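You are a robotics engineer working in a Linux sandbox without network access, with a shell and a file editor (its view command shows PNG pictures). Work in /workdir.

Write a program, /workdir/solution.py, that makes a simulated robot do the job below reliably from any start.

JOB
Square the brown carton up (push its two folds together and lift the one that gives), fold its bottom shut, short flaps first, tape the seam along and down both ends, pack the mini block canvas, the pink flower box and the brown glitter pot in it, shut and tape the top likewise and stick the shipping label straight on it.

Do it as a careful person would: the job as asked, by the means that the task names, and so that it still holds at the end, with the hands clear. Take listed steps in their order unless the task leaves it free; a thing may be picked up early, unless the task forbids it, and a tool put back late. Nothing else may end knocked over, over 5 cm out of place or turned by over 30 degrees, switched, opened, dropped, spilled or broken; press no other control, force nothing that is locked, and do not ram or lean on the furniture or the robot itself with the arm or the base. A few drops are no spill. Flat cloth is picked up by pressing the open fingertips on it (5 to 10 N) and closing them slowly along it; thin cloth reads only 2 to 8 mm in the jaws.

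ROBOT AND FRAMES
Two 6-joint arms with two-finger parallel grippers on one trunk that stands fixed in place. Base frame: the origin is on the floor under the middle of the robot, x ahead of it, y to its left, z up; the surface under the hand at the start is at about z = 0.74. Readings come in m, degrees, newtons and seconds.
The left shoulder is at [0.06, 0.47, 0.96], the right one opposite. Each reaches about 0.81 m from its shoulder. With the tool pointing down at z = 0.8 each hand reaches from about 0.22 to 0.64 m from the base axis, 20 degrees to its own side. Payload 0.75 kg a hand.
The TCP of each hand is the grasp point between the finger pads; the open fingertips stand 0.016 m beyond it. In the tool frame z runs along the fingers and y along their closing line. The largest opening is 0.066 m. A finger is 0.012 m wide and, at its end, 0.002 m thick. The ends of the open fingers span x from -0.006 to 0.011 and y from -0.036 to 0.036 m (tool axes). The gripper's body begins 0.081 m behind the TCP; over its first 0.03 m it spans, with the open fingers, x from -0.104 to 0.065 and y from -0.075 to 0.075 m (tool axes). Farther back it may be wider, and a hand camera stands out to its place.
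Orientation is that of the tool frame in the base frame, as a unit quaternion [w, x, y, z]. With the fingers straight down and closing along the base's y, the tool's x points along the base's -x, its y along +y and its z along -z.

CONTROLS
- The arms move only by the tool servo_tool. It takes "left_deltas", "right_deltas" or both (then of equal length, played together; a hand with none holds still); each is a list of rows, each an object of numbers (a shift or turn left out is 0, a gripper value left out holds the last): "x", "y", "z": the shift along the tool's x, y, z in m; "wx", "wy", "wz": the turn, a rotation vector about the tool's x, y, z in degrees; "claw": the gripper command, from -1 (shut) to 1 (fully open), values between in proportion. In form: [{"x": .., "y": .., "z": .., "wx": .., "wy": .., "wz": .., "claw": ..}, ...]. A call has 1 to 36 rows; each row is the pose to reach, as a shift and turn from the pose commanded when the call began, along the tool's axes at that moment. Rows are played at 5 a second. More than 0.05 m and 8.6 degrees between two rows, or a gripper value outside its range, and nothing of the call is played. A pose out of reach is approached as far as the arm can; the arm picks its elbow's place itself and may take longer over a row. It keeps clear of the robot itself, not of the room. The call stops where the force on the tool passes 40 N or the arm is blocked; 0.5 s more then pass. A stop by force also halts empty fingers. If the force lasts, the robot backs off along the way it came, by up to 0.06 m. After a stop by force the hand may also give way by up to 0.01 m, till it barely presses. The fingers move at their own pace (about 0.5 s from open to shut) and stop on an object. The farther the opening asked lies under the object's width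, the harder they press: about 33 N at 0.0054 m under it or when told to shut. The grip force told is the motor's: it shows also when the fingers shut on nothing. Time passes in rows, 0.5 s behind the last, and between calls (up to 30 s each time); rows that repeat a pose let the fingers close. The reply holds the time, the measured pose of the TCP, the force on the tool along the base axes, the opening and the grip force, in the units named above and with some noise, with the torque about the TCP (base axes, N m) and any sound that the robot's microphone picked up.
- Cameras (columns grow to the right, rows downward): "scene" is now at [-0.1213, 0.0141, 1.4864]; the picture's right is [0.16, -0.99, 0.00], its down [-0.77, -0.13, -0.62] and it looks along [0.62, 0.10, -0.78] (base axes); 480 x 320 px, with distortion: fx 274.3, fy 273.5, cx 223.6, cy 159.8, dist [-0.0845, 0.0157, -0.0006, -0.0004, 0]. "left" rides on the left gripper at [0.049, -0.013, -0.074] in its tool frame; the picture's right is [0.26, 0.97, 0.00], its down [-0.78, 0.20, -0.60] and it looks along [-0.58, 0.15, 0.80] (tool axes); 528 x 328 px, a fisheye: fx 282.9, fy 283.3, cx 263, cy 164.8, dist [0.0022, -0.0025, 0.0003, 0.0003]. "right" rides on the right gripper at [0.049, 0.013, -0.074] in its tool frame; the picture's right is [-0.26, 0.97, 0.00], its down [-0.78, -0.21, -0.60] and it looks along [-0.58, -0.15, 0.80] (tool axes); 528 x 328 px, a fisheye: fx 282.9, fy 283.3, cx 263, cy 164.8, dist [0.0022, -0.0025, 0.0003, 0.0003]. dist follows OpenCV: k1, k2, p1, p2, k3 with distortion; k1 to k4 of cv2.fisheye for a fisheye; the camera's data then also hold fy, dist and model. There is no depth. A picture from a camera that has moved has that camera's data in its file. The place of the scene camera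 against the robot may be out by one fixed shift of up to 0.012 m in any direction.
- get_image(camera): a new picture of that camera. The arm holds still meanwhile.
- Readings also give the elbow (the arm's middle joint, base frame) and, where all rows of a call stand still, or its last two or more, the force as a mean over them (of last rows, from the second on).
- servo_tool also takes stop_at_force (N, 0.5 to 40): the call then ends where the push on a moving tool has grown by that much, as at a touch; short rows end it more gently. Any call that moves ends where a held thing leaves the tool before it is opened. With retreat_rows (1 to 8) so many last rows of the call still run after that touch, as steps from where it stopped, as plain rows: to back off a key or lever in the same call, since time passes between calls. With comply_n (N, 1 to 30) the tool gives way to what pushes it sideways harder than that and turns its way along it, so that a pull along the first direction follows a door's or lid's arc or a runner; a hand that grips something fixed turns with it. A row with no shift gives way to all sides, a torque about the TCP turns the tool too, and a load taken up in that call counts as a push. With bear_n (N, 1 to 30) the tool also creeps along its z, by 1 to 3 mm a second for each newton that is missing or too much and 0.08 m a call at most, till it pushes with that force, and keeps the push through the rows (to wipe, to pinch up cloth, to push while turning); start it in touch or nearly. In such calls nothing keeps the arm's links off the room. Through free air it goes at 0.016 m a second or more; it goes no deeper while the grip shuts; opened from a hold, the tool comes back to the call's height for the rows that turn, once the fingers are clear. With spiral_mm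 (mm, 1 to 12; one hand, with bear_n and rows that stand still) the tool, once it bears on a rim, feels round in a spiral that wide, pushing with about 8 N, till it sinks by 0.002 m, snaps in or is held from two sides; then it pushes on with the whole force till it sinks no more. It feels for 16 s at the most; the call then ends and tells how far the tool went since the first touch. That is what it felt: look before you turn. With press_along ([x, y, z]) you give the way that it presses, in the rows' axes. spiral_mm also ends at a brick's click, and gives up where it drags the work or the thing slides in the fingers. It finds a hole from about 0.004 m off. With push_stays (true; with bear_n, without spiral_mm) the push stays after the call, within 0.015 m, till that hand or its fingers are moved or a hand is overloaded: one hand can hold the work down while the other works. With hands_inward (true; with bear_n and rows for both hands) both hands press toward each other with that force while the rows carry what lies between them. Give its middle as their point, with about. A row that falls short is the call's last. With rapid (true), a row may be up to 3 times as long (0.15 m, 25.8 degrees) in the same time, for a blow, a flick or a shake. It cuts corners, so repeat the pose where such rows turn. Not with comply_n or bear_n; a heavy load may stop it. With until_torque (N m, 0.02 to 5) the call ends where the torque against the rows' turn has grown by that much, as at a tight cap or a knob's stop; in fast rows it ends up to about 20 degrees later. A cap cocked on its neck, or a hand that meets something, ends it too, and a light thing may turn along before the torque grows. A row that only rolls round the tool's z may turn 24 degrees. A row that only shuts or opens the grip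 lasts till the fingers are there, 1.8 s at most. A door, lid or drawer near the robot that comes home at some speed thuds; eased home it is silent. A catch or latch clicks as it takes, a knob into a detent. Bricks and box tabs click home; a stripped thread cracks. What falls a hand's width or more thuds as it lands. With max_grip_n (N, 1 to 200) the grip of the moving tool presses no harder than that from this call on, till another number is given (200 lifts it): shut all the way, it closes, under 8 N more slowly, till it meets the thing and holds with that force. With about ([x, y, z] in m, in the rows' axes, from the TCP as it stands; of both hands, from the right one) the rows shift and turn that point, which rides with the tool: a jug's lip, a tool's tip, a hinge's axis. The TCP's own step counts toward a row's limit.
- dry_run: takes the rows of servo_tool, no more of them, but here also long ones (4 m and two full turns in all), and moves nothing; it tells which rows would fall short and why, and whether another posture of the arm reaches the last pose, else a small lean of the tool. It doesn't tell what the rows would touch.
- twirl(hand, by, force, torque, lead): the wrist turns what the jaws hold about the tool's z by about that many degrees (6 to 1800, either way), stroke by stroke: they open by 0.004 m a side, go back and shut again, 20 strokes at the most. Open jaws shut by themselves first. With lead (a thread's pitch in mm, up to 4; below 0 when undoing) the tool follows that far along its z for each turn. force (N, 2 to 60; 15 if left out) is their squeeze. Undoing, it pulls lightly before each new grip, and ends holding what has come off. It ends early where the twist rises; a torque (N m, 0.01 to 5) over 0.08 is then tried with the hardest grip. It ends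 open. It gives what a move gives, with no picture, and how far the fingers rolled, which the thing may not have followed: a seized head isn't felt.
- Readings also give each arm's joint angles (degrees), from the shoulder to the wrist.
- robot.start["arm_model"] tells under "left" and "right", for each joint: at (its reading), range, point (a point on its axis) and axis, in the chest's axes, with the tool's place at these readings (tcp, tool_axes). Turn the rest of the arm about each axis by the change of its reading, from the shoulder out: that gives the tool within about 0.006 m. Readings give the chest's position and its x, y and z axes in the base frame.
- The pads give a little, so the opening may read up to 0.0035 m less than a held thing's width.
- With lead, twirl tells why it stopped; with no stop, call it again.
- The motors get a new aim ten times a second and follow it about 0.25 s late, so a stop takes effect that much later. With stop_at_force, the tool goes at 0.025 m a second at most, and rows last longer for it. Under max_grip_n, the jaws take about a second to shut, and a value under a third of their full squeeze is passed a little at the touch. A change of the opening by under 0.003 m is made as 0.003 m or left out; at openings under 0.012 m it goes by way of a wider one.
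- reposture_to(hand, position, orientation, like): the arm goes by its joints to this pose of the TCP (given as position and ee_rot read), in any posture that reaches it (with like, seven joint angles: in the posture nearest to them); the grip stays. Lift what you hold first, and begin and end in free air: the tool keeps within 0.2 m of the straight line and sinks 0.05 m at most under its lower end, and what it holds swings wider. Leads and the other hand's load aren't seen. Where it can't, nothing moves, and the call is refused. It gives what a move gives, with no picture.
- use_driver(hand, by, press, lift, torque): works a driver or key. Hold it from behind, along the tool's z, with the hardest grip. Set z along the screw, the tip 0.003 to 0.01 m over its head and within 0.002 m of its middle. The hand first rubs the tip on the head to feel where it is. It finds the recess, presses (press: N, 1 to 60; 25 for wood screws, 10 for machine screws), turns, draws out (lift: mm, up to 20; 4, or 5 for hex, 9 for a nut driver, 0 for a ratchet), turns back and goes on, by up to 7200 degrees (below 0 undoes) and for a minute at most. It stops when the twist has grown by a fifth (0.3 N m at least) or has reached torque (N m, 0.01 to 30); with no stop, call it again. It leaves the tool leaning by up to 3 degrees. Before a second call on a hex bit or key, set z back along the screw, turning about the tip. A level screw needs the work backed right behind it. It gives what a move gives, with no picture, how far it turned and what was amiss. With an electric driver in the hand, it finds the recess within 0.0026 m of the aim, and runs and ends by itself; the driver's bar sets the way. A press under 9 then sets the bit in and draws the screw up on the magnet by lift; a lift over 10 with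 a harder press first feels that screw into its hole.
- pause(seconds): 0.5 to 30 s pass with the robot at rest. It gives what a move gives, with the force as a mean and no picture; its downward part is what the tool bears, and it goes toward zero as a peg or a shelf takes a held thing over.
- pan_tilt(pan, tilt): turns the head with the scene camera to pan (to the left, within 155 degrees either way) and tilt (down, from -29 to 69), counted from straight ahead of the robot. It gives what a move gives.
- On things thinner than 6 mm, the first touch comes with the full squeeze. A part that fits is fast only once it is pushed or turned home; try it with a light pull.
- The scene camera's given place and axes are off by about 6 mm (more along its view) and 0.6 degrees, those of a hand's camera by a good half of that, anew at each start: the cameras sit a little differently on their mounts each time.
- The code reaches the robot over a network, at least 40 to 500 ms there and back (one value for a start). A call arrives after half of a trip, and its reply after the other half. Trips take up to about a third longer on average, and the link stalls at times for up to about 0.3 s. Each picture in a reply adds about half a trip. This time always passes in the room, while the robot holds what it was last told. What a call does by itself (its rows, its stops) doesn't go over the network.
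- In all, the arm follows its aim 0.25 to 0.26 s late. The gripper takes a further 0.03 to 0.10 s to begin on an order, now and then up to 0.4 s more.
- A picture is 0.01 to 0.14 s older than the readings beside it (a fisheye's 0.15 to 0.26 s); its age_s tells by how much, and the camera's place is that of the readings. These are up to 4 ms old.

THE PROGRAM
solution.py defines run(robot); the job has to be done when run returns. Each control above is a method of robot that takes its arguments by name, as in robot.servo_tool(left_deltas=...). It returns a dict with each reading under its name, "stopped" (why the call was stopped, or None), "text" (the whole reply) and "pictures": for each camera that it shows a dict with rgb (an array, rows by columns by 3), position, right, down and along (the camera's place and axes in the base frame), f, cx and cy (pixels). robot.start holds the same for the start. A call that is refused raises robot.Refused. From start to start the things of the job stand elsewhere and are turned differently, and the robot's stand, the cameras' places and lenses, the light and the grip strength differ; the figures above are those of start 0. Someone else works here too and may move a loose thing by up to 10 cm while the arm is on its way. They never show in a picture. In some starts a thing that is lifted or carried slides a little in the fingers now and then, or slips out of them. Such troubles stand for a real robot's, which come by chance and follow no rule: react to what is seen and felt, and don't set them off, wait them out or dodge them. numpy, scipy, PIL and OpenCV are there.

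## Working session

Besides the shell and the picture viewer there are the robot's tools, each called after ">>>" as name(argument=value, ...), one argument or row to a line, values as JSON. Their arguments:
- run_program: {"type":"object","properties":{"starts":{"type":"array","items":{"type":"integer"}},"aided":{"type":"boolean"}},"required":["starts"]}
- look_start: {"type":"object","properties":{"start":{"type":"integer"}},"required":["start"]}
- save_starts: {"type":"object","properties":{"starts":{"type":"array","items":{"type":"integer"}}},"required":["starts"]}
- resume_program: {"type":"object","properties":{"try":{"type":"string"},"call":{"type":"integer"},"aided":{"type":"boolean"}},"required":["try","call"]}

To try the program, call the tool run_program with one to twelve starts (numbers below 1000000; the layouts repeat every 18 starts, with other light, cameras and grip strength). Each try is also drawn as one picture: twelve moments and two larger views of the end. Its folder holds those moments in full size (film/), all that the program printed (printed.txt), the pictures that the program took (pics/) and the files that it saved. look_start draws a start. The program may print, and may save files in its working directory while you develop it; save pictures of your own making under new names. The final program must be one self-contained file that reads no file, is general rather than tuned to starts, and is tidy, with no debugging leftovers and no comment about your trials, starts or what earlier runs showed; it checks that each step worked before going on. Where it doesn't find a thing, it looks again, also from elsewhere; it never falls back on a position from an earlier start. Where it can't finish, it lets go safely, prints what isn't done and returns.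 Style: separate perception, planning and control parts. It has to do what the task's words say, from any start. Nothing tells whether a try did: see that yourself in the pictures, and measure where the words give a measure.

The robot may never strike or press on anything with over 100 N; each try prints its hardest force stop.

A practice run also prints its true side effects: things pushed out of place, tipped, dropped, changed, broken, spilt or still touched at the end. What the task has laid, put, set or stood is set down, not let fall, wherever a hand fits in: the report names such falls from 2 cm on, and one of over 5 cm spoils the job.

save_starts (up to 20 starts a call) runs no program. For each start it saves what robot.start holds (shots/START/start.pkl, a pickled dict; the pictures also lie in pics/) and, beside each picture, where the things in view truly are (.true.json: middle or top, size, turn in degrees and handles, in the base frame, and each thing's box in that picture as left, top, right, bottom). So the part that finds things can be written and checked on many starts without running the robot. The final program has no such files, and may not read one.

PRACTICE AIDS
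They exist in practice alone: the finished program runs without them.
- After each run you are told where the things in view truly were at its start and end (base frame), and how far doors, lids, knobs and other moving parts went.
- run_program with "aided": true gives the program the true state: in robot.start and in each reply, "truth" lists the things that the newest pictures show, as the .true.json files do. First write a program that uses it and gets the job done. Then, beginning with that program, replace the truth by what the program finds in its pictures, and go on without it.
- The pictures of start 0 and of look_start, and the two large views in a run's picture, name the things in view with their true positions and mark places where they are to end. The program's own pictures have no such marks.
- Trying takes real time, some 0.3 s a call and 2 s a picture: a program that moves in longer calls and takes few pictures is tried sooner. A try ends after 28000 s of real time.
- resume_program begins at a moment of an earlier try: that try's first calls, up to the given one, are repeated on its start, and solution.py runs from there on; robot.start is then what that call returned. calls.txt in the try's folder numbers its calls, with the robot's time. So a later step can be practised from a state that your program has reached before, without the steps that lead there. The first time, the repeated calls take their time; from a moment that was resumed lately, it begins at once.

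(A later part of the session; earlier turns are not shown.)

```bash
cd /workdir && wc -l src/*.py dev/*.py && cat mk.sh res.sh lg.sh
```

```text
   262 src/base.py
   172 src/bot.py
   462 src/job.py
   162 src/route.py
   293 src/sight.py
   257 src/things.py
   381 src/ways.py
     1 dev/_state.py
    32 dev/collect.py
   120 dev/dbg.py
     9 dev/x.py
  2151 total
#!/bin/bash
# mk.sh [dev files] : src/*.py (+ dev files) -> solution.py
cd /workdir; : > solution.py; first=1
for f in src/base.py src/things.py src/sight.py src/route.py src/ways.py src/bot.py src/job.py "$@"; do
  [ -f $f ] || continue; [ $first = 1 ] || printf '\n\n' >> solution.py; first=0; cat $f >> solution.py; done; python3 -m py_compile solution.py
#!/bin/bash
# res.sh runfolder step devfile : builds solution.py to go on from that step of that run; prints the call number
cd /workdir; python3 - "$1" "$2" <<'P'
import sys,pickle,zlib,base64
raw=open(f'runs/{sys.argv[1]}/state_{sys.argv[2]}.pkl','rb').read(); n=pickle.loads(raw)['n']
open('dev/_state.py','w').write(f'BASE={n}; BLOB={base64.b64encode(zlib.compress(raw))!r}\n'); print('call',n)
P
./mk.sh dev/dbg.py dev/_state.py ${3:-dev/x.py}
#!/bin/bash
# lg.sh runfolder [from-step] : short log
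awk -v f="${2:-look_round}" '$0 ~ "^== "f {p=1} p' /workdir/runs/$1/log.txt | grep -v "^   \[leg" | grep -v "held thing left" | awk '/^   see/ && !/MISS/ {match($0,/err\[[^]]*\]/); e=substr($0,RSTART+4,RLENGTH-5); n=split(e,a," "); m=0; for(i=1;i<=2;i++){v=a[i]<0?-a[i]:a[i]; if(v>m)m=v}; if(m<6)next} {print}' | cut -c1-${3:-150}
```

```bash
cd /workdir && cat src/base.py src/things.py
```

```text
"""Erects a carton, tapes its bottom, packs three things, tapes its top and labels it."""
import contextlib
import copy
import itertools
import math
from collections import namedtuple

import cv2
import numpy as np
from scipy.optimize import least_squares
from scipy.spatial.distance import cdist
from scipy.spatial.transform import Rotation

# ======================================================================================
# Geometry
# ======================================================================================

HANDS = ("left", "right")
OTHER = {"left": "right", "right": "left"}
SIDE = {"left": 1.0, "right": -1.0}
X, Y, Z = np.eye(3)
ZERO = np.zeros(3)
TABLE = 0.74
OPEN = 0.066

# A hand's place and axes, the gap between its fingers (None: as it is) and the force that it exerts.
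Pose = namedtuple("Pose", "p R gap push", defaults=(None, ZERO))


class Trouble(Exception):
    """A step that cannot be done, or that did not work."""


def vec(*values):
    return np.array(values, float)


def unit(v):
    v = np.asarray(v, float)
    return v / (np.linalg.norm(v, axis=-1, keepdims=True) + 1e-12)


def sin(deg):
    return math.sin(math.radians(deg))


def cos(deg):
    return math.cos(math.radians(deg))


def wrap(deg, period=360.0):
    return (deg + period / 2) % period - period / 2


def heading(deg):
    return vec(cos(deg), sin(deg), 0)


def bearing(v):
    return math.degrees(math.atan2(v[1], v[0]))


def at_height(p, z):
    return vec(p[0], p[1], z)


def apart(p, q):
    """The distance between two points as seen from above."""
    return math.hypot(p[0] - q[0], p[1] - q[1])


def from_rotvec(w):
    return cv2.Rodrigues(np.asarray(w, float))[0]


def rotvec(R):
    return Rotation.from_matrix(R).as_rotvec()


def rot(axis, deg):
    return from_rotvec(axis * (math.radians(deg) / math.sqrt(axis @ axis)))


def angle_between(A, B):
    return math.degrees(math.acos(np.clip(((A * B).sum() - 1) / 2, -1, 1)))


def tool(yaw, lean=0.0, roll=0.0):
    """Fingers leaning from straight down towards the heading yaw, rolled about themselves."""
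    return rot(Z, yaw) @ rot(Y, -lean) @ np.diag([-1.0, 1.0, -1.0]) @ rot(Z, roll)


def tip_at(p, R, tip, gap=None, push=ZERO):
    """The pose that brings a point of the hand (tool axes) to p."""
    return Pose(p - R @ vec(*tip), R, gap, push)


def shifted(pose, by):
    return pose._replace(p=pose.p + by, push=ZERO)


def pieces(a, b, step, turn):
    """Into how many steps the way between two poses has to be split."""
    return max(1, math.ceil(max(np.linalg.norm(b[0] - a[0]) / step, angle_between(a[1], b[1]) / turn) - 0.01))


def between(a, b, t):
    return a[0] + (b[0] - a[0]) * t, a[1] @ from_rotvec(rotvec(a[1].T @ b[1]) * t)


class Block(namedtuple("Block", "centre axes half")):
    """A box: its middle, its axes as columns and half of its size along them."""

    @classmethod
    def spanning(cls, low, high):
        low, high = vec(*low), vec(*high)
        return cls((low + high) / 2, np.eye(3), (high - low) / 2)

    def placed(self, p, R):
        return Block(p + R @ self.centre, R @ self.axes, self.half)

    def points(self, spacing=1.0):
        """Points all over its surface; its corners alone if the spacing is wide."""
        grid = np.array(list(itertools.product(*(np.linspace(-1, 1, math.ceil(2 * h / spacing) + 1) for h in self.half))))
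        return self.centre + grid[np.abs(grid).max(1) == 1] * self.half @ self.axes.T

    def distance(self, points):
        d = np.abs((points - self.centre) @ self.axes) - self.half
        return np.linalg.norm(np.maximum(d, 0), axis=-1) + np.minimum(d.max(-1), 0)


class Arm:
    """Kinematics of one arm; its joints are waist, shoulder, elbow, forearm roll, wrist bend and wrist roll."""
    UPPER, FORE, HAND = vec(0.05955, 0, 0.3), 0.3, 0.1998
    LOW = vec(-175, -104, 2, -175, -105, -175)
    HIGH = vec(175, 70, 178, 175, 126, 175)
    TOOL = np.array([[0, 0, 1.0], [0, 1, 0], [-1, 0, 0]])

    def __init__(self, hand, error=np.zeros(15)):
        """error: true joint angles less their readings, the shoulder's shift, and the camera's shift and turn."""
        self.hand, self.side = hand, SIDE[hand]
        self.shoulder = vec(0.06, 0.47 * self.side, 0.96) + error[6:9]
        self.offset, self.mount = error[:6], error[9:]

    def chain(self, q):
        """The tool's place and axes, and a point and an axis for each joint."""
        s = self.side
        R0 = rot(Z, -s * q[0])
        R1 = R0 @ rot(Y, q[1])
        elbow = self.shoulder + R1 @ self.UPPER
        R2 = R1 @ rot(Y, q[2] - 90)
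        wrist = elbow + R2[:, 0] * self.FORE
        R3 = R2 @ rot(X, -s * q[3])
        R4 = R3 @ rot(Y, q[4])
        R5 = R4 @ rot(X, -s * q[5])
        axes = [-s * Z, R0[:, 1], R0[:, 1], -s * R2[:, 0], R3[:, 1], -s * R4[:, 0]]
        points = [self.shoulder, self.shoulder, elbow, wrist, wrist, wrist]
        return wrist + R5[:, 0] * self.HAND, R5 @ self.TOOL, np.array(points), np.array(axes)

    def fk(self, q):
        return self.chain(q)[:2]

    def ik(self, p, R, near=None):
        """Joint angles for a pose; beyond its reach the elbow comes out as overstretched."""
        s = self.side
        w = p - R[:, 2] * self.HAND - self.shoulder
        r, d, a = math.hypot(w[0], w[1]), np.linalg.norm(w), np.linalg.norm(self.UPPER)
        crank = math.degrees(math.atan2(self.UPPER[0], self.UPPER[2]))
        c1 = (a * a + d * d - self.FORE ** 2) / (2 * a * d)
        c2 = (d * d - a * a - self.FORE ** 2) / (2 * a * self.FORE)
        q0 = -s * bearing(w)
        q1 = math.degrees(math.atan2(r, w[2]) - math.acos(min(c1, 1))) - crank
        q2 = math.degrees(math.acos(np.clip(c2, -1, 1))) + crank - 200 * max(0.0, c2 - 1)
        M = (rot(Z, -s * q0) @ rot(Y, q1 + q2 - 90)).T @ R @ self.TOOL.T
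        bend = math.degrees(math.acos(np.clip(M[0, 0], -1, 1)))
        q3, q5 = -s * bearing((-M[2, 0], M[1, 0])), -s * bearing((M[0, 2], M[0, 1]))
        q = vec(q0, q1, q2, wrap(q3), bend, wrap(q5))
        options = [q, self.flipped(q)]
        if near is None:
            return min(options, key=lambda o: abs(o[3]))
        for o in options:
            o[[3, 5]] = near[[3, 5]] + wrap(o[[3, 5]] - near[[3, 5]])
        return min(options, key=lambda o: np.abs(o - near).sum())

    @staticmethod
    def flipped(q):
        """The other posture of the wrist for the same pose."""
        return vec(*q[:3], wrap(q[3] + 180), -q[4], wrap(q[5] + 180))

    def margin(self, q):
        """By how many degrees true joint angles stay inside their ranges and short of a stretched elbow."""
        read = q - self.offset
        return min((read - self.LOW).min(), (self.HIGH - read).min(), q[2] - 20)

    def weight(self, q):
        """The torque of the arm's own weight on each joint."""
        p, _, points, axes = self.chain(q)
        links = [(0.8, points[1] + points[2], 2), (0.7, points[2] + points[3], 4), (0.9, points[3] + p, 5)]
        return sum((np.cross(ends / 2 - points, -9.81 * mass * Z) * axes).sum(1) * (np.arange(6) < n)
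                   for mass, ends, n in links)


class View:
    """One picture with its lens and place; from a hand camera also with the arm's joint readings."""

    def __init__(self, picture, joints=None):
        self.rgb = np.asarray(picture["rgb"])
        self.joints = joints
        self.p = vec(*picture["position"])
        u, _, vt = np.linalg.svd(np.column_stack([picture["right"], picture["down"], picture["along"]]))
        self.R = u @ vt
        self.f = vec(picture["f"], picture.get("fy", picture["f"]))
        self.c = vec(picture["cx"], picture["cy"])
        self.dist = vec(*picture.get("dist", np.zeros(5)))
        self.fisheye = picture.get("model") == "fisheye"

    def placed(self, p, R):
        view = copy.copy(self)
        view.p, view.R = p, R
        return view

    def moved(self, x):
        """The same picture with the camera shifted by x[:3] and turned by x[3:] (base axes)."""
        return self.placed(self.p + x[:3], from_rotvec(x[3:]) @ self.R)

    def in_hand(self, arm):
        """The same picture from a hand camera, placed in the tool's frame."""
        p, R = Arm(arm.hand).fk(self.joints)
        return self.placed(R.T @ (self.p - p), R.T @ self.R).moved(arm.mount)

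    def on_arm(self, arm):
        """The same picture from a hand camera, placed where the arm truly holds it."""
        view, (p, R) = self.in_hand(arm), arm.fk(self.joints + arm.offset)
        return self.placed(p + R @ view.p, R @ view.R)

    def project(self, points):
        points = np.asarray(points, float)
        c = (points.reshape(-1, 3) - self.p) @ self.R
        k = self.dist
        if self.fisheye:
            r = np.hypot(c[:, 0], c[:, 1]) + 1e-12
            t = np.arctan2(r, c[:, 2])
            t2 = np.minimum(t * t, 2.5)
            xy = c[:, :2] * (t * (1 + t2 * (k[0] + t2 * (k[1] + t2 * (k[2] + t2 * k[3])))) / r)[:, None]
        else:
            x, y = (c[:, :2] / np.maximum(c[:, 2:], 1e-3)).T
            r2 = np.minimum(x * x + y * y, 2.5)
            g = 1 + r2 * (k[0] + r2 * (k[1] + r2 * k[4]))
            xy = np.column_stack([x * g + 2 * k[2] * x * y + k[3] * (r2 + 2 * x * x),
                                  y * g + k[2] * (r2 + 2 * y * y) + 2 * k[3] * x * y])
        return (xy * self.f + self.c).reshape(points.shape[:-1] + (2,))

    def rays(self, uv):
        uv = np.asarray(uv, float)
        K = np.array([[self.f[0], 0, self.c[0]], [0, self.f[1], self.c[1]], [0, 0, 1]])
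        undo = cv2.fisheye.undistortPoints if self.fisheye else cv2.undistortPoints
        xy = undo(uv.reshape(-1, 1, 2), K, self.dist).reshape(-1, 2)
        return unit(np.column_stack([xy, np.ones(len(xy))]) @ self.R.T).reshape(uv.shape[:-1] + (3,))

    def on_level(self, uv, z):
        d = self.rays(uv)
        return self.p + d * ((z - self.p[2]) / d[..., 2])[..., None]
# ======================================================================================
# The things of the job
# ======================================================================================

LENGTH, WIDTH, HEIGHT, FLAP, BOARD = 0.22, 0.16, 0.111, 0.08, 0.0035
END = LENGTH / 2 + BOARD  # from the carton's middle to the outside of an end wall
FLANK = WIDTH / 2 + BOARD
LID = HEIGHT / 2 + BOARD  # ... to the outside of its shut flaps
LEGS = HEIGHT / 2 + FLAP  # ... to the edge of its open long flaps
SHORT_HINGE, LONG_HINGE = HEIGHT / 2 - BOARD, HEIGHT / 2
CORNERS = np.array(list(itertools.product((-1.0, 1.0), repeat=3)))


def corners(block):
    return block.centre + CORNERS * block.half @ block.axes.T


def disc(centre, radius, count=20):
    turns = np.linspace(0, 2 * np.pi, count, endpoint=False)
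    return centre + radius * np.column_stack([np.cos(turns), np.sin(turns), 0 * turns])


def cylinder(x, y, radius, low, high):
    return np.vstack([disc(vec(x, y, low), radius), disc(vec(x, y, high), radius)])


class Placed(namedtuple("Placed", "p yaw")):
    """Where a thing stands and how it is turned."""

    @property
    def R(self):
        return rot(Z, self.yaw)

    def at(self, points):
        return self.p + np.asarray(points, float) @ self.R.T

    def nudged(self, x):
        return Placed(self.p + vec(x[0], x[1], 0), self.yaw + x[2])


class Carton(namedtuple("Carton", "p axes angle flaps")):
    """The carton as a tube with flaps.

    Its axes point to the left end wall, to the back wall and to the top. The angle is that between
    the front wall and the left one: nearly 0 when it is flat. Flaps maps (end, kind) to the degrees
    that a pair is folded in, with end 1 for the top and -1 for the bottom.
    """
    colour = "card"

    @classmethod
    def resting(cls, p, yaw, up, angle=90.0, flaps=None):
        """On the table, with the back wall up (up: "back" or "front") or an end up ("top" or "bottom")."""
        flaps = flaps or {(end, kind): 0.0 for end in (1, -1) for kind in ("short", "long")}
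        a = heading(yaw)
        n = {"back": Z, "front": -Z, "top": np.cross(Z, a), "bottom": np.cross(a, Z)}[up]
        down = {"top": -1, "bottom": 1}.get(up)
        rise = WIDTH / 2 * sin(angle) + BOARD if down is None else LID if flaps[down, "long"] > 45 else LEGS
        return cls(at_height(p, TABLE + rise), np.column_stack([a, n, np.cross(a, n)]), angle, flaps)

    @property
    def along(self):
        return self.axes[:, 0]

    @property
    def yaw(self):
        return bearing(self.along)

    @property
    def up(self):
        """Which of its sides is up."""
        n, u = self.axes[2, 1:]
        return ("back" if n > 0 else "front") if abs(n) > abs(u) else ("top" if u > 0 else "bottom")

    @property
    def upper(self):
        return 1 if self.up == "top" else -1

    def folded(self, kind, degrees):
        return self._replace(flaps={**self.flaps, (self.upper, kind): degrees})

    def nudged(self, x):
        """Shifted by x[:2], turned by x[2] and with its angle changed by x[3], if that is given."""
        return Carton.resting(self.p + vec(x[0], x[1], 0), self.yaw + x[2], self.up,
                              self.angle + (x[3] if len(x) > 3 else 0), self.flaps)

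    def at(self, s, n, z):
        """A point of the standing carton: along its seam, across it away from the robot, and above its middle."""
        return self.p + self.along * s + np.cross(self.along, Z) * n + Z * z

    def walls(self):
        """For each wall: its kind, its middle, its direction, its outward normal and its length."""
        a, n, _ = self.axes.T
        slant, out = n * sin(self.angle) - a * cos(self.angle), a * sin(self.angle) + n * cos(self.angle)
        for s in (1, -1):
            yield "long", self.p + slant * s * WIDTH / 2 + n * s * BOARD / 2, a, n * s, LENGTH
            yield "short", self.p + a * s * LENGTH / 2 + out * s * BOARD / 2, slant, out * s, WIDTH

    def panels(self):
        u, blocks = self.axes[:, 2], []
        for kind, middle, way, out, length in self.walls():
            hinge = LONG_HINGE if kind == "long" else SHORT_HINGE
            blocks.append(Block(middle, np.column_stack([way, out, u]), vec(length / 2 + BOARD / 2, BOARD / 2, hinge)))
            for end in (1, -1):
                fold = self.flaps[end, kind]
                reach, face = u * end * cos(fold) - out * sin(fold), out * cos(fold) + u * end * sin(fold)
                blocks.append(Block(middle + u * end * hinge + reach * FLAP / 2, np.column_stack([way, face, reach]),
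                                    vec(length / 2 - 0.003, BOARD / 2, FLAP / 2)))
        return blocks

    def solids(self):
        return [corners(block) for block in self.panels()]

    def blocks(self):
        local = (np.vstack(self.solids()) - self.p) @ self.axes
        return [Block.spanning(local.min(0), local.max(0)).placed(self.p, self.axes)]


class Flat(Placed):
    """The flat carton, by the middle of its outline on the table; its x axis points to the left fold."""
    FOLD, CREASE, HIGH, LOW = (LENGTH + WIDTH) / 2, (LENGTH - WIDTH) / 2, 0.0128, 0.0073
    colour = "card"

    def nudged(self, x):
        return Flat(*super().nudged(x))

    def solids(self):
        def sheet(near, far, half, heights):
            return self.at([(x, y, z) for x, top in zip((near, far), heights) for y in (-half, half) for z in (top - BOARD, top)])
        wall, flap, legs = self.FOLD + 0.0005, self.FOLD - 0.0026, LEGS + 0.0008
        level, sloping = (self.HIGH, self.HIGH), (self.HIGH, self.LOW)
        return [sheet(-flap, self.CREASE, legs, level), sheet(-wall, self.CREASE, LONG_HINGE, level),
                sheet(self.CREASE, flap, legs - BOARD, sloping), sheet(self.CREASE, wall, SHORT_HINGE, sloping),
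                sheet(-self.CREASE, flap, legs, (BOARD, BOARD))]

    def creases(self):
        """The ends of the lines that show on its upper side."""
        lines = [((self.CREASE, -0.13, self.HIGH - 0.0005), (self.CREASE, 0.13, self.HIGH - 0.0005))]
        for s in (1, -1):
            lines.append(((-self.FOLD, s * LONG_HINGE, self.HIGH), (self.CREASE, s * LONG_HINGE, self.HIGH)))
            lines.append(((self.CREASE, s * SHORT_HINGE, self.HIGH), (self.FOLD, s * SHORT_HINGE, self.LOW)))
        return self.at(lines)

    def blocks(self):
        return [Block.spanning((-self.FOLD, -LEGS, 0), (self.FOLD, LEGS, self.HIGH)).placed(self.p, self.R)]


def tilted(flat, degrees):
    """The flat carton with its right fold raised, if it does not give."""
    fold, R = flat.at((Flat.FOLD, 0, 0)), rot(heading(flat.yaw + 90), degrees)
    carton = Carton.resting(flat.p, flat.yaw, "back", 2)
    return carton._replace(p=fold + R @ (carton.p - fold), axes=R @ carton.axes)


class Item(namedtuple("Item", "p yaw name")):
    """One of the things to be packed, with its length along yaw."""
    SIZES = {"mini block canvas": (0.0795, 0.0555, 0.0255), "pink flower box": (0.0895, 0.052, 0.0335),
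             "brown glitter pot": (0.0515, 0.0515, 0.04)}

    @property
    def colour(self):
        return dict(zip(self.SIZES, ("teal", "pink", "orange")))[self.name]

    @property
    def size(self):
        return vec(*self.SIZES[self.name])

    @property
    def round(self):
        return self.name.endswith("pot")

    def nudged(self, x):
        return self._replace(p=self.p + vec(x[0], x[1], 0), yaw=self.yaw + x[2])

    def blocks(self):
        return [Block(self.p + Z * self.size[2] / 2, rot(Z, self.yaw), self.size / 2)]

    def solids(self):
        """What shows its colour: all of a block, the lid of the pot."""
        length, _, height = self.size
        return [self.p + cylinder(0, 0, length / 2, height - 0.0135, height)] if self.round else [corners(self.blocks()[0])]


class Gun(namedtuple("Gun", "p R")):
    """The tape gun by its middle. Its x axis runs from the handle to the roller; z is up when it lies on the table."""
    LYING = TABLE + 0.029
    HANDLE = Block.spanning((-0.151, -0.029, -0.0145), (-0.023, -0.0078, 0.0135))
    HUB, ROLL = disc(vec(0.0365, 0.008, 0.0245), 0.038), cylinder(0.036, 0.007, 0.053, -0.025, 0.025)
    ROLLER, GRIP, CENTRE = vec(0.14, -0.051, 0), vec(-0.04, -0.0184, -0.0085), vec(0.03, -0.005, 0)
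    BLOCKS = (HANDLE, Block.spanning((-0.017, -0.025, -0.029), (0.089, 0.039, 0.026)),
              Block.spanning((0.004, -0.046, -0.029), (0.068, 0.06, 0.026)),
              Block.spanning((0.07, -0.064, -0.029), (0.153, -0.015, 0.026)))
    WEIGHT = 4.0
    LEAN = 35  # of the fingers on its handle, so that the handle's tail rests against the hand's camera
    colour = "red"

    @classmethod
    def lying(cls, p, yaw):
        return cls(at_height(p, cls.LYING), rot(Z, yaw))

    @property
    def yaw(self):
        return bearing(self.R[:, 0])

    def at(self, points):
        return self.p + points @ self.R.T

    def nudged(self, x):
        return Gun(self.p + vec(x[0], x[1], 0), rot(Z, x[2]) @ self.R)

    @classmethod
    def held(cls, slide=0.0, droop=0.0, turn=0.0):
        """In the frame of the hand that holds it, after it has slid forwards, sunk with its nose and turned."""
        R = tool(0, cls.LEAN + droop).T @ rot(Z, turn)
        return cls(R @ (X * slide - cls.GRIP), R)

    def placed(self, p, R):
        return Gun(p + R @ self.p, R @ self.R)

    def solids(self):
        """Its red parts."""
        return [self.at(corners(self.HANDLE)), self.at(self.HUB)]

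    def blocks(self):
        return [block.placed(self.p, self.R) for block in self.BLOCKS]


class Label(Placed):
    """The shipping label by its middle; its length runs along yaw, away from the end that stands off its feeder."""
    HALF, FED = vec(0.057, 0.038, 0), TABLE + 0.075
    colour = "white"

    def nudged(self, x):
        return Label(*super().nudged(x))

    def solids(self):
        return [self.at(CORNERS[::2] * self.HALF)]

    def blocks(self):
        """Its feeder."""
        return [Block.spanning((-0.034, -0.06, -0.075), (0.086, 0.06, 0)).placed(self.p, self.R)]


class Leaflet(Placed):
    """The board with the instructions, by the middle of its foot; it leans back along yaw."""
    HALF, HIGH, BACK = 0.21, 0.265, 0.095
    colour = "board"

    def nudged(self, x):
        return Leaflet(*super().nudged(x))

    def solids(self):
        return [self.at([(x, y, z) for x, z in ((0, 0), (self.BACK, self.HIGH)) for y in (-self.HALF, self.HALF)])]

    def blocks(self):
        slope = math.degrees(math.atan2(self.BACK, self.HIGH))
        board = Block.spanning((0, -self.HALF, 0), (0.1, self.HALF, self.HIGH / cos(slope)))
        return [board.placed(self.p, self.R @ rot(Y, slope))]
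```

```bash
cd /workdir && cat src/sight.py
```

```text
# ======================================================================================
# Perception
# ======================================================================================

def ramp(values, low, high):
    return np.clip((values - low) / (high - low), 0, 1)


def sample(image, uv, outside=None):
    border = dict(borderMode=cv2.BORDER_REPLICATE) if outside is None else dict(borderValue=outside)
    return cv2.remap(image, uv[..., 0].astype(np.float32), uv[..., 1].astype(np.float32), cv2.INTER_LINEAR, **border)


def level_grid(centre, half, cell):
    """Points of a level square; rows run along x and columns along y."""
    steps = np.arange(-round(half / cell), round(half / cell) + 1) * cell
    return centre + steps[:, None, None] * X + steps[None, :, None] * Y


def table_colour(views):
    """The colour that a camera gives to the grey table."""
    ground = level_grid(vec(0.48, -0.17, TABLE), 0.36, 0.005)[36:-36]
    logs = np.log(np.vstack([sample(v.rgb, v.project(ground), 0).reshape(-1, 3) for v in views]) + 1.0)
    logs = logs[(logs.min(1) > math.log(60)) & (logs.max(1) < math.log(235))]
    warmth = logs[:, 0] - logs[:, 2]
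    counts, edges = np.histogram(warmth, 40, (-0.8, 1.2))
    counts = np.convolve(counts, [1, 2, 1], "same")
    peaks = [k for k in range(1, 39) if counts[k] >= max(counts[k - 1], counts[k + 1], 0.3 * counts.max())]
    return np.exp(np.median(logs[np.abs(warmth - edges[peaks[0]] - 0.025) < 0.1], axis=0))


class Shot:
    """A picture freed of its colour cast, and how far each pixel looks like one thing or another."""

    GREY = 140.0

    def __init__(self, view, table):
        self.view = view
        self.rgb = cv2.GaussianBlur(view.rgb.astype(np.float32), (0, 0), 0.6) * (self.GREY / table).astype(np.float32)
        logs = np.log(self.rgb + 6)
        self.light = logs.mean(2) - math.log(self.GREY + 6)
        self.warmth = logs[..., 0] - logs[..., 2]
        self.redness = logs[..., 0] - logs[..., 1]
        black = (self.rgb.max(2) < 78) & (np.abs(self.warmth) < 0.38) & (np.abs(self.redness) < 0.22)
        size = 9 if view.fisheye else 3
        black = cv2.morphologyEx(black.astype(np.uint8), cv2.MORPH_OPEN, np.ones((size, size), np.uint8))
        self.known = 1 - cv2.dilate(black, np.ones((3, 3), np.uint8)).astype(np.float32)

    def like(self, colour):
        """How far each pixel has a colour, from 0 to 1."""
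        light, warmth, redness = self.light, self.warmth, self.redness
        if colour == "card":
            return ramp(warmth, 0.25, 0.45) * ramp(redness, 0.6, 0.45)
        if colour == "teal":
            return np.maximum(ramp(warmth, -0.08, -0.22) * ramp(redness, -0.05, -0.2), 0.5 * ramp(redness - 0.6 * warmth, 0.02, 0.08))
        if colour == "pink":
            pink = ramp(redness - 0.4 * warmth, 0.01, 0.05) * ramp(warmth, 0.55, 0.4) * ramp(warmth, -0.05, 0.03)
            return np.maximum(pink, ramp(light, 0.2, 0.35) * (1.0 if self.view.fisheye else 0.5))
        if colour == "orange":
            return ramp(redness - 0.35 * warmth, 0.04, 0.1) * ramp(warmth, 0.45, 0.65) * ramp(redness, 0.7, 0.55)
        if colour == "red":
            return ramp(redness - 0.5 * warmth, 0.1, 0.3) * ramp(redness, 0.3, 0.5)
        if colour == "board":
            return cv2.morphologyEx(ramp(light, 0.15, 0.3), cv2.MORPH_CLOSE, np.ones((21, 21), np.uint8))
        return ramp(light, -0.5, 0.3) if self.view.fisheye else ramp(light, 0.1, 0.35)

    def unmasked(self):
        """The same shot with its black parts, mostly the robot's own, taken as seen."""
        shot = copy.copy(self)
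        shot.known = np.ones_like(self.known)
        return shot


def hulls(view, solids):
    """For each convex solid the indices, among all their vertices, of its outline as the camera sees it."""
    c = (np.vstack(solids) - view.p) @ view.R
    flat = (c[:, :2] / np.maximum(c[:, 2:], 0.01)).astype(np.float32)
    starts = np.cumsum([0] + [len(solid) for solid in solids])
    return [a + cv2.convexHull(flat[a:b], returnPoints=False)[:, 0] for a, b in zip(starts, starts[1:])], flat


def outline(view, solids):
    """Samples of the joint outline of convex solids, as weights of their vertices; and the same a little farther on."""
    rings, flat = hulls(view, solids)
    first, second = np.concatenate(rings), np.concatenate([np.roll(ring, -1) for ring in rings])
    uv = view.project(np.vstack(solids))
    counts = np.clip(np.round(np.linalg.norm(uv[second] - uv[first], axis=1) / (8 if view.fisheye else 3)), 0, 60).astype(int)
    counts[(counts == 0) & (np.arange(len(counts)) % 2 == 0)] = 1
    edge = np.repeat(np.arange(len(counts)), counts)
    t = np.concatenate([(np.arange(n) + 0.5) / n for n in counts if n])
    mix = np.eye(len(flat))[first[edge]] * (1 - t[:, None]) + np.eye(len(flat))[second[edge]] * t[:, None]
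    step = (np.eye(len(flat))[second[edge]] - np.eye(len(flat))[first[edge]]) * 0.01
    c = (mix @ np.vstack(solids) - view.p) @ view.R
    beyond = c[:, :2] / np.maximum(c[:, 2:], 0.01) + unit(flat[second] - flat[first])[edge][:, ::-1] * (1, -1) * 3 / view.f[0]
    free = c[:, 2] > 0.03
    for ring in rings:
        side, to = flat[np.roll(ring, -1)] - flat[ring], beyond[:, None] - flat[ring]
        free &= (side[:, 0] * to[..., 1] - side[:, 1] * to[..., 0]).min(1) < 0
    return mix[free], (mix + step)[free]


def profiles(view, points, ahead, reach):
    """Pixels of points on an edge, the edge's outward normals, and offsets along these with their pixels."""
    uv = view.project(points)
    normal = unit(view.project(ahead) - uv)[:, ::-1] * (1, -1)
    offsets = np.arange(-reach - 3, reach + 3.01, 0.5)
    return uv, normal, offsets, uv[:, None] + normal[:, None] * offsets[:, None]


def peak_of(scores, offsets):
    """Where each row of scores is highest, between its samples."""
    k = np.clip(scores.argmax(1), 1, scores.shape[1] - 2)
    a, b, c = (scores[np.arange(len(k)), k + d] for d in (-1, 0, 1))
    return offsets[k] + np.clip((c - a) / (4 * np.maximum(2 * b - a - c, 1e-6)), -0.5, 0.5)


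def along_edge(image, grid, normal):
    tangent = normal[:, None, ::-1] * (-1, 1)
    return sum(sample(image, grid + tangent * k) for k in (-1.5, 0, 1.5)) / 3


def watch_outline(shot, likeness, model, place=None):
    """An observer of the outline of the solids model(x), as seen from the view place(x)."""
    place = place or (lambda x: shot.view)

    def observe(x, reach):
        view, solids = place(x), model(x)
        mix, ahead = outline(view, solids)
        if not len(mix):
            return lambda x: np.zeros(0)
        uv, normal, offsets, grid = profiles(view, mix @ np.vstack(solids), ahead @ np.vstack(solids), reach)
        box = np.ones((1, 6), np.float32) / 6
        like = cv2.filter2D(along_edge(likeness, grid, normal), -1, box, anchor=(0, 0))
        clear = cv2.erode(sample(shot.known, grid, 0), np.ones((1, 11), np.uint8))[:, 6:-6] > 0.5
        score = (like[:, :-12] - like[:, 7:-5]) * clear * (1 - 0.4 * (offsets[6:-6] / reach) ** 2)
        rough = offsets[6:-6][score.argmax(1)]
        colours = along_edge(shot.rgb, grid, normal)
        change = np.linalg.norm(colours[:, 2:] - colours[:, :-2], axis=2)
        found = peak_of(change * ramp(np.abs(offsets[1:-1] - rough[:, None]), 3.0, 1.5), offsets[1:-1])
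        ok = score.max(1) > 0.3
        target, normal, mix = (uv + normal * found[:, None])[ok], normal[ok], mix[ok]
        return lambda x: ((place(x).project(mix @ np.vstack(model(x))) - target) * normal).sum(1)
    return observe


def watch_creases(shot, model, place):
    """An observer of the thin dark lines model(x) on card."""
    t = np.linspace(0.05, 0.95, 18)[:, None, None]

    def points(x, more=0.0):
        lines = model(x)
        return (lines[:, 0] + (lines[:, 1] - lines[:, 0]) * (t + more)).reshape(-1, 3)

    def observe(x, reach):
        uv, normal, offsets, grid = profiles(place(x), points(x), points(x, 0.01), reach + 1)
        light, card = along_edge(shot.light, grid, normal), sample(shot.like("card") * shot.known, grid, 0)
        even = (np.minimum(card[:, 16:], card[:, :-16]) > 0.8) & (np.abs(light[:, 16:] - light[:, :-16]) < 0.12)
        score = ((light[:, 16:] + light[:, :-16]) / 2 - light[:, 8:-8]) * even
        ok = (score.max(1) > 0.03) & (reach < 20)
        target = uv + normal * peak_of(score, offsets[8:-8])[:, None]
        return lambda x: ((place(x).project(points(x)) - target) * normal).sum(1)[ok]
    return observe


def adjust(observers, spread, reaches):
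    """The parameters, about zero with this spread, that suit the observers best; and the errors left, in pixels."""
    spread = np.asarray(spread, float)
    x = np.zeros(len(spread))
    for reach in reaches:
        measures = [observe(x, reach) for observe in observers]

        def errors(x):
            return np.concatenate([measure(x) for measure in measures])

        r = errors(x)
        J = np.column_stack([(errors(x + dx) - r) / 1e-3 for dx in np.diag(spread) * 1e-3])
        step, scale = np.zeros(len(x)), max(0.6, reach / 5)
        for _ in range(8):
            w = 1 / (scale ** 2 + (r + J @ step) ** 2) / 8
            step = -np.linalg.solve(J.T @ (J * w[:, None]) + np.eye(len(x)), J.T @ (w * r) + x / spread)
        x = x + step * spread
    return x, np.abs(errors(x))


def search(shot, thing, span, turns, ring=0.016):
    """The thing, shifted by up to span and turned by one of turns, where it fits best; and how well, at most 1."""
    view, best = shot.view, (thing, -1.0)
    centre = np.vstack(thing.solids()).mean(0)
    cell = 0.004 if span > 0.05 or thing.colour == "card" else 0.002

    def cast(solid):
        return view.p + (solid - view.p) * ((centre[2] - view.p[2]) / np.minimum(solid[:, 2:] - view.p[2], -0.02))

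    shadows = [[cast(solid) - centre for solid in thing.nudged((0, 0, turn)).solids()] for turn in turns]
    n = math.ceil((min(0.6, max(np.abs(solid).max() for solids in shadows for solid in solids)) + ring) / cell)
    m = round(span / cell)
    signed = sample((2 * shot.like(thing.colour) - 1) * shot.known, view.project(level_grid(centre, (n + m) * cell, cell)), 0)
    kernel = cv2.getStructuringElement(cv2.MORPH_ELLIPSE, (2 * round(ring / cell) + 1,) * 2)
    for turn, solids in zip(turns, shadows):
        mask = np.zeros((2 * n + 1, 2 * n + 1), np.uint8)
        for solid in solids:
            cv2.fillConvexPoly(mask, cv2.convexHull(np.round((solid[:, 1::-1] / cell + n) * 16).astype(np.int32)), 1, shift=4)
        around = cv2.dilate(mask, kernel) - mask
        template = (0.6 * mask / mask.sum() - 0.4 * around / max(1, around.sum())).astype(np.float32)
        _, score, _, (j, i) = cv2.minMaxLoc(cv2.matchTemplate(signed.astype(np.float32), template, cv2.TM_CCORR))
        if score > best[1]:
            best = thing.nudged(((i - m) * cell, (j - m) * cell, turn)), score
    return best


def locate(shot, thing, span, turn):
    """The thing as a shot shows it, within span and turn of where it was thought to be; and how well it fits."""
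    if isinstance(thing, Label):
        shot = shot.unmasked()
    if isinstance(thing, Item) and thing.round:
        turn = 0
    if span > 0.04:
        thing, _ = search(shot, thing, span, np.linspace(-turn, turn, 2 * math.ceil(turn / 8) + 1))
        span, turn = 0.02, min(turn, 8)
    thing, score = search(shot, thing, span, np.linspace(-turn, turn, 2 * math.ceil(turn / 3) + 1))
    observer = watch_outline(shot, shot.like(thing.colour), lambda x: thing.nudged(x).solids())
    x, _ = adjust([observer], (0.01, 0.01, 4), (8, 5, 3) if shot.view.fisheye else (3, 2))
    return thing.nudged(x), score


def silhouette(view, solids):
    mask = np.zeros(view.rgb.shape[:2], np.int16)
    for solid in solids:
        cv2.fillConvexPoly(mask, cv2.convexHull(np.round(view.project(solid) * 16).astype(np.int32)), 1, shift=4)
    return mask


def favours(shot, thing, rival):
    """How far a shot shows a thing rather than its rival, from -1 to 1, judged by where the two differ."""
    weights = (silhouette(shot.view, thing.solids()) - silhouette(shot.view, rival.solids())) * shot.known
    return (weights * (2 * shot.like(thing.colour) - 1)).sum() / (np.abs(weights).sum() + 20)


def gun_slip(shot, hand, slip):
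    """How the gun has slipped in a hand with this pose: arguments for Gun.held, which were slip before."""
    def gun(slip, shift=ZERO):
        return Gun.held(*slip).placed(hand.p + shift, hand.R)

    for rival in itertools.product(np.arange(0, 0.045, 0.008), (0, 10, 20, 30), [slip[2]]):
        if favours(shot, gun(rival), gun(slip)) > 0.35:
            slip = vec(*rival)
    observer = watch_outline(shot, shot.like("red"), lambda x: gun(slip + x[:3], x[3:]).solids())
    return slip + adjust([observer], (0.01, 1.5, 3, 0.002, 0.002, 0.002), (6, 4, 3, 2))[0][:3]


def taped(shot, points, across):
    """For each of the points on the carton, whether it is more orange than the card on both sides of it."""
    def warmth(offsets):
        return np.median(sample(shot.warmth, shot.view.project(points[:, None] + np.outer(offsets, across))), axis=1)

    side = np.linspace(0.042, 0.06, 5)
    return warmth(np.linspace(-0.012, 0.012, 7)) - (warmth(side) + warmth(-side)) / 2


def watch_fingers(shots, place):
    """An observer of the open fingertips, which are the one thing that is dark in all of a hand's shots."""
    finger = np.array([(x, y, 0.016) for x in (0.0084, -0.0013) for y in (0.033, 0.035)]
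                      + [(x, y, -0.012) for x, wide in ((0.0144, 0.0455), (-0.0112, 0.0475)) for y in (0.0356, wide)])
    view = copy.copy(shots[0].view)
    view.rgb = np.sort([shot.view.rgb for shot in shots], axis=0)[-2]
    shot = Shot(view, np.full(3, Shot.GREY)).unmasked()
    return watch_outline(shot, ramp(shot.light, -0.4, -0.8), lambda x: [finger, finger * (1, -1, 1)], place)


def calibrate(flat, scene, shots):
    """Finds how the arms' joints and the cameras are off, from pictures of the flat carton.

    Returns the arms as they truly are, the error of the scene camera, and the share of the edges that fit.
    """
    def watch(shot, place):
        return [watch_outline(shot, shot.like("card"), lambda x: flat.nudged(x).solids(), place),
                watch_creases(shot, lambda x: flat.nudged(x).creases(), place)]

    def arm(hand, x):
        return Arm(hand, x[9:24] if hand == "left" else x[24:])

    def placing(method, hand):
        return lambda x: method(arm(hand, x))

    observers = watch(scene, lambda x: scene.view.moved(x[3:9]))
    spread = [0.02, 0.02, 2] + [0.008] * 3 + [0.012] * 3
    for hand in HANDS:
        observers += [watch_fingers(shots[hand], placing(shots[hand][0].view.in_hand, hand))] * 3
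        for shot in shots[hand]:
            observers += watch(shot, placing(shot.view.on_arm, hand))
        spread += [1.5] * 3 + [4] * 3 + [0.003] * 6 + [0.006] * 3
    x, errors = adjust(observers, spread, (45, 36, 28, 20, 14, 9, 6, 4, 3, 3, 2))
    return {hand: arm(hand, x) for hand in HANDS}, x[3:9], np.mean(errors < 1)
```

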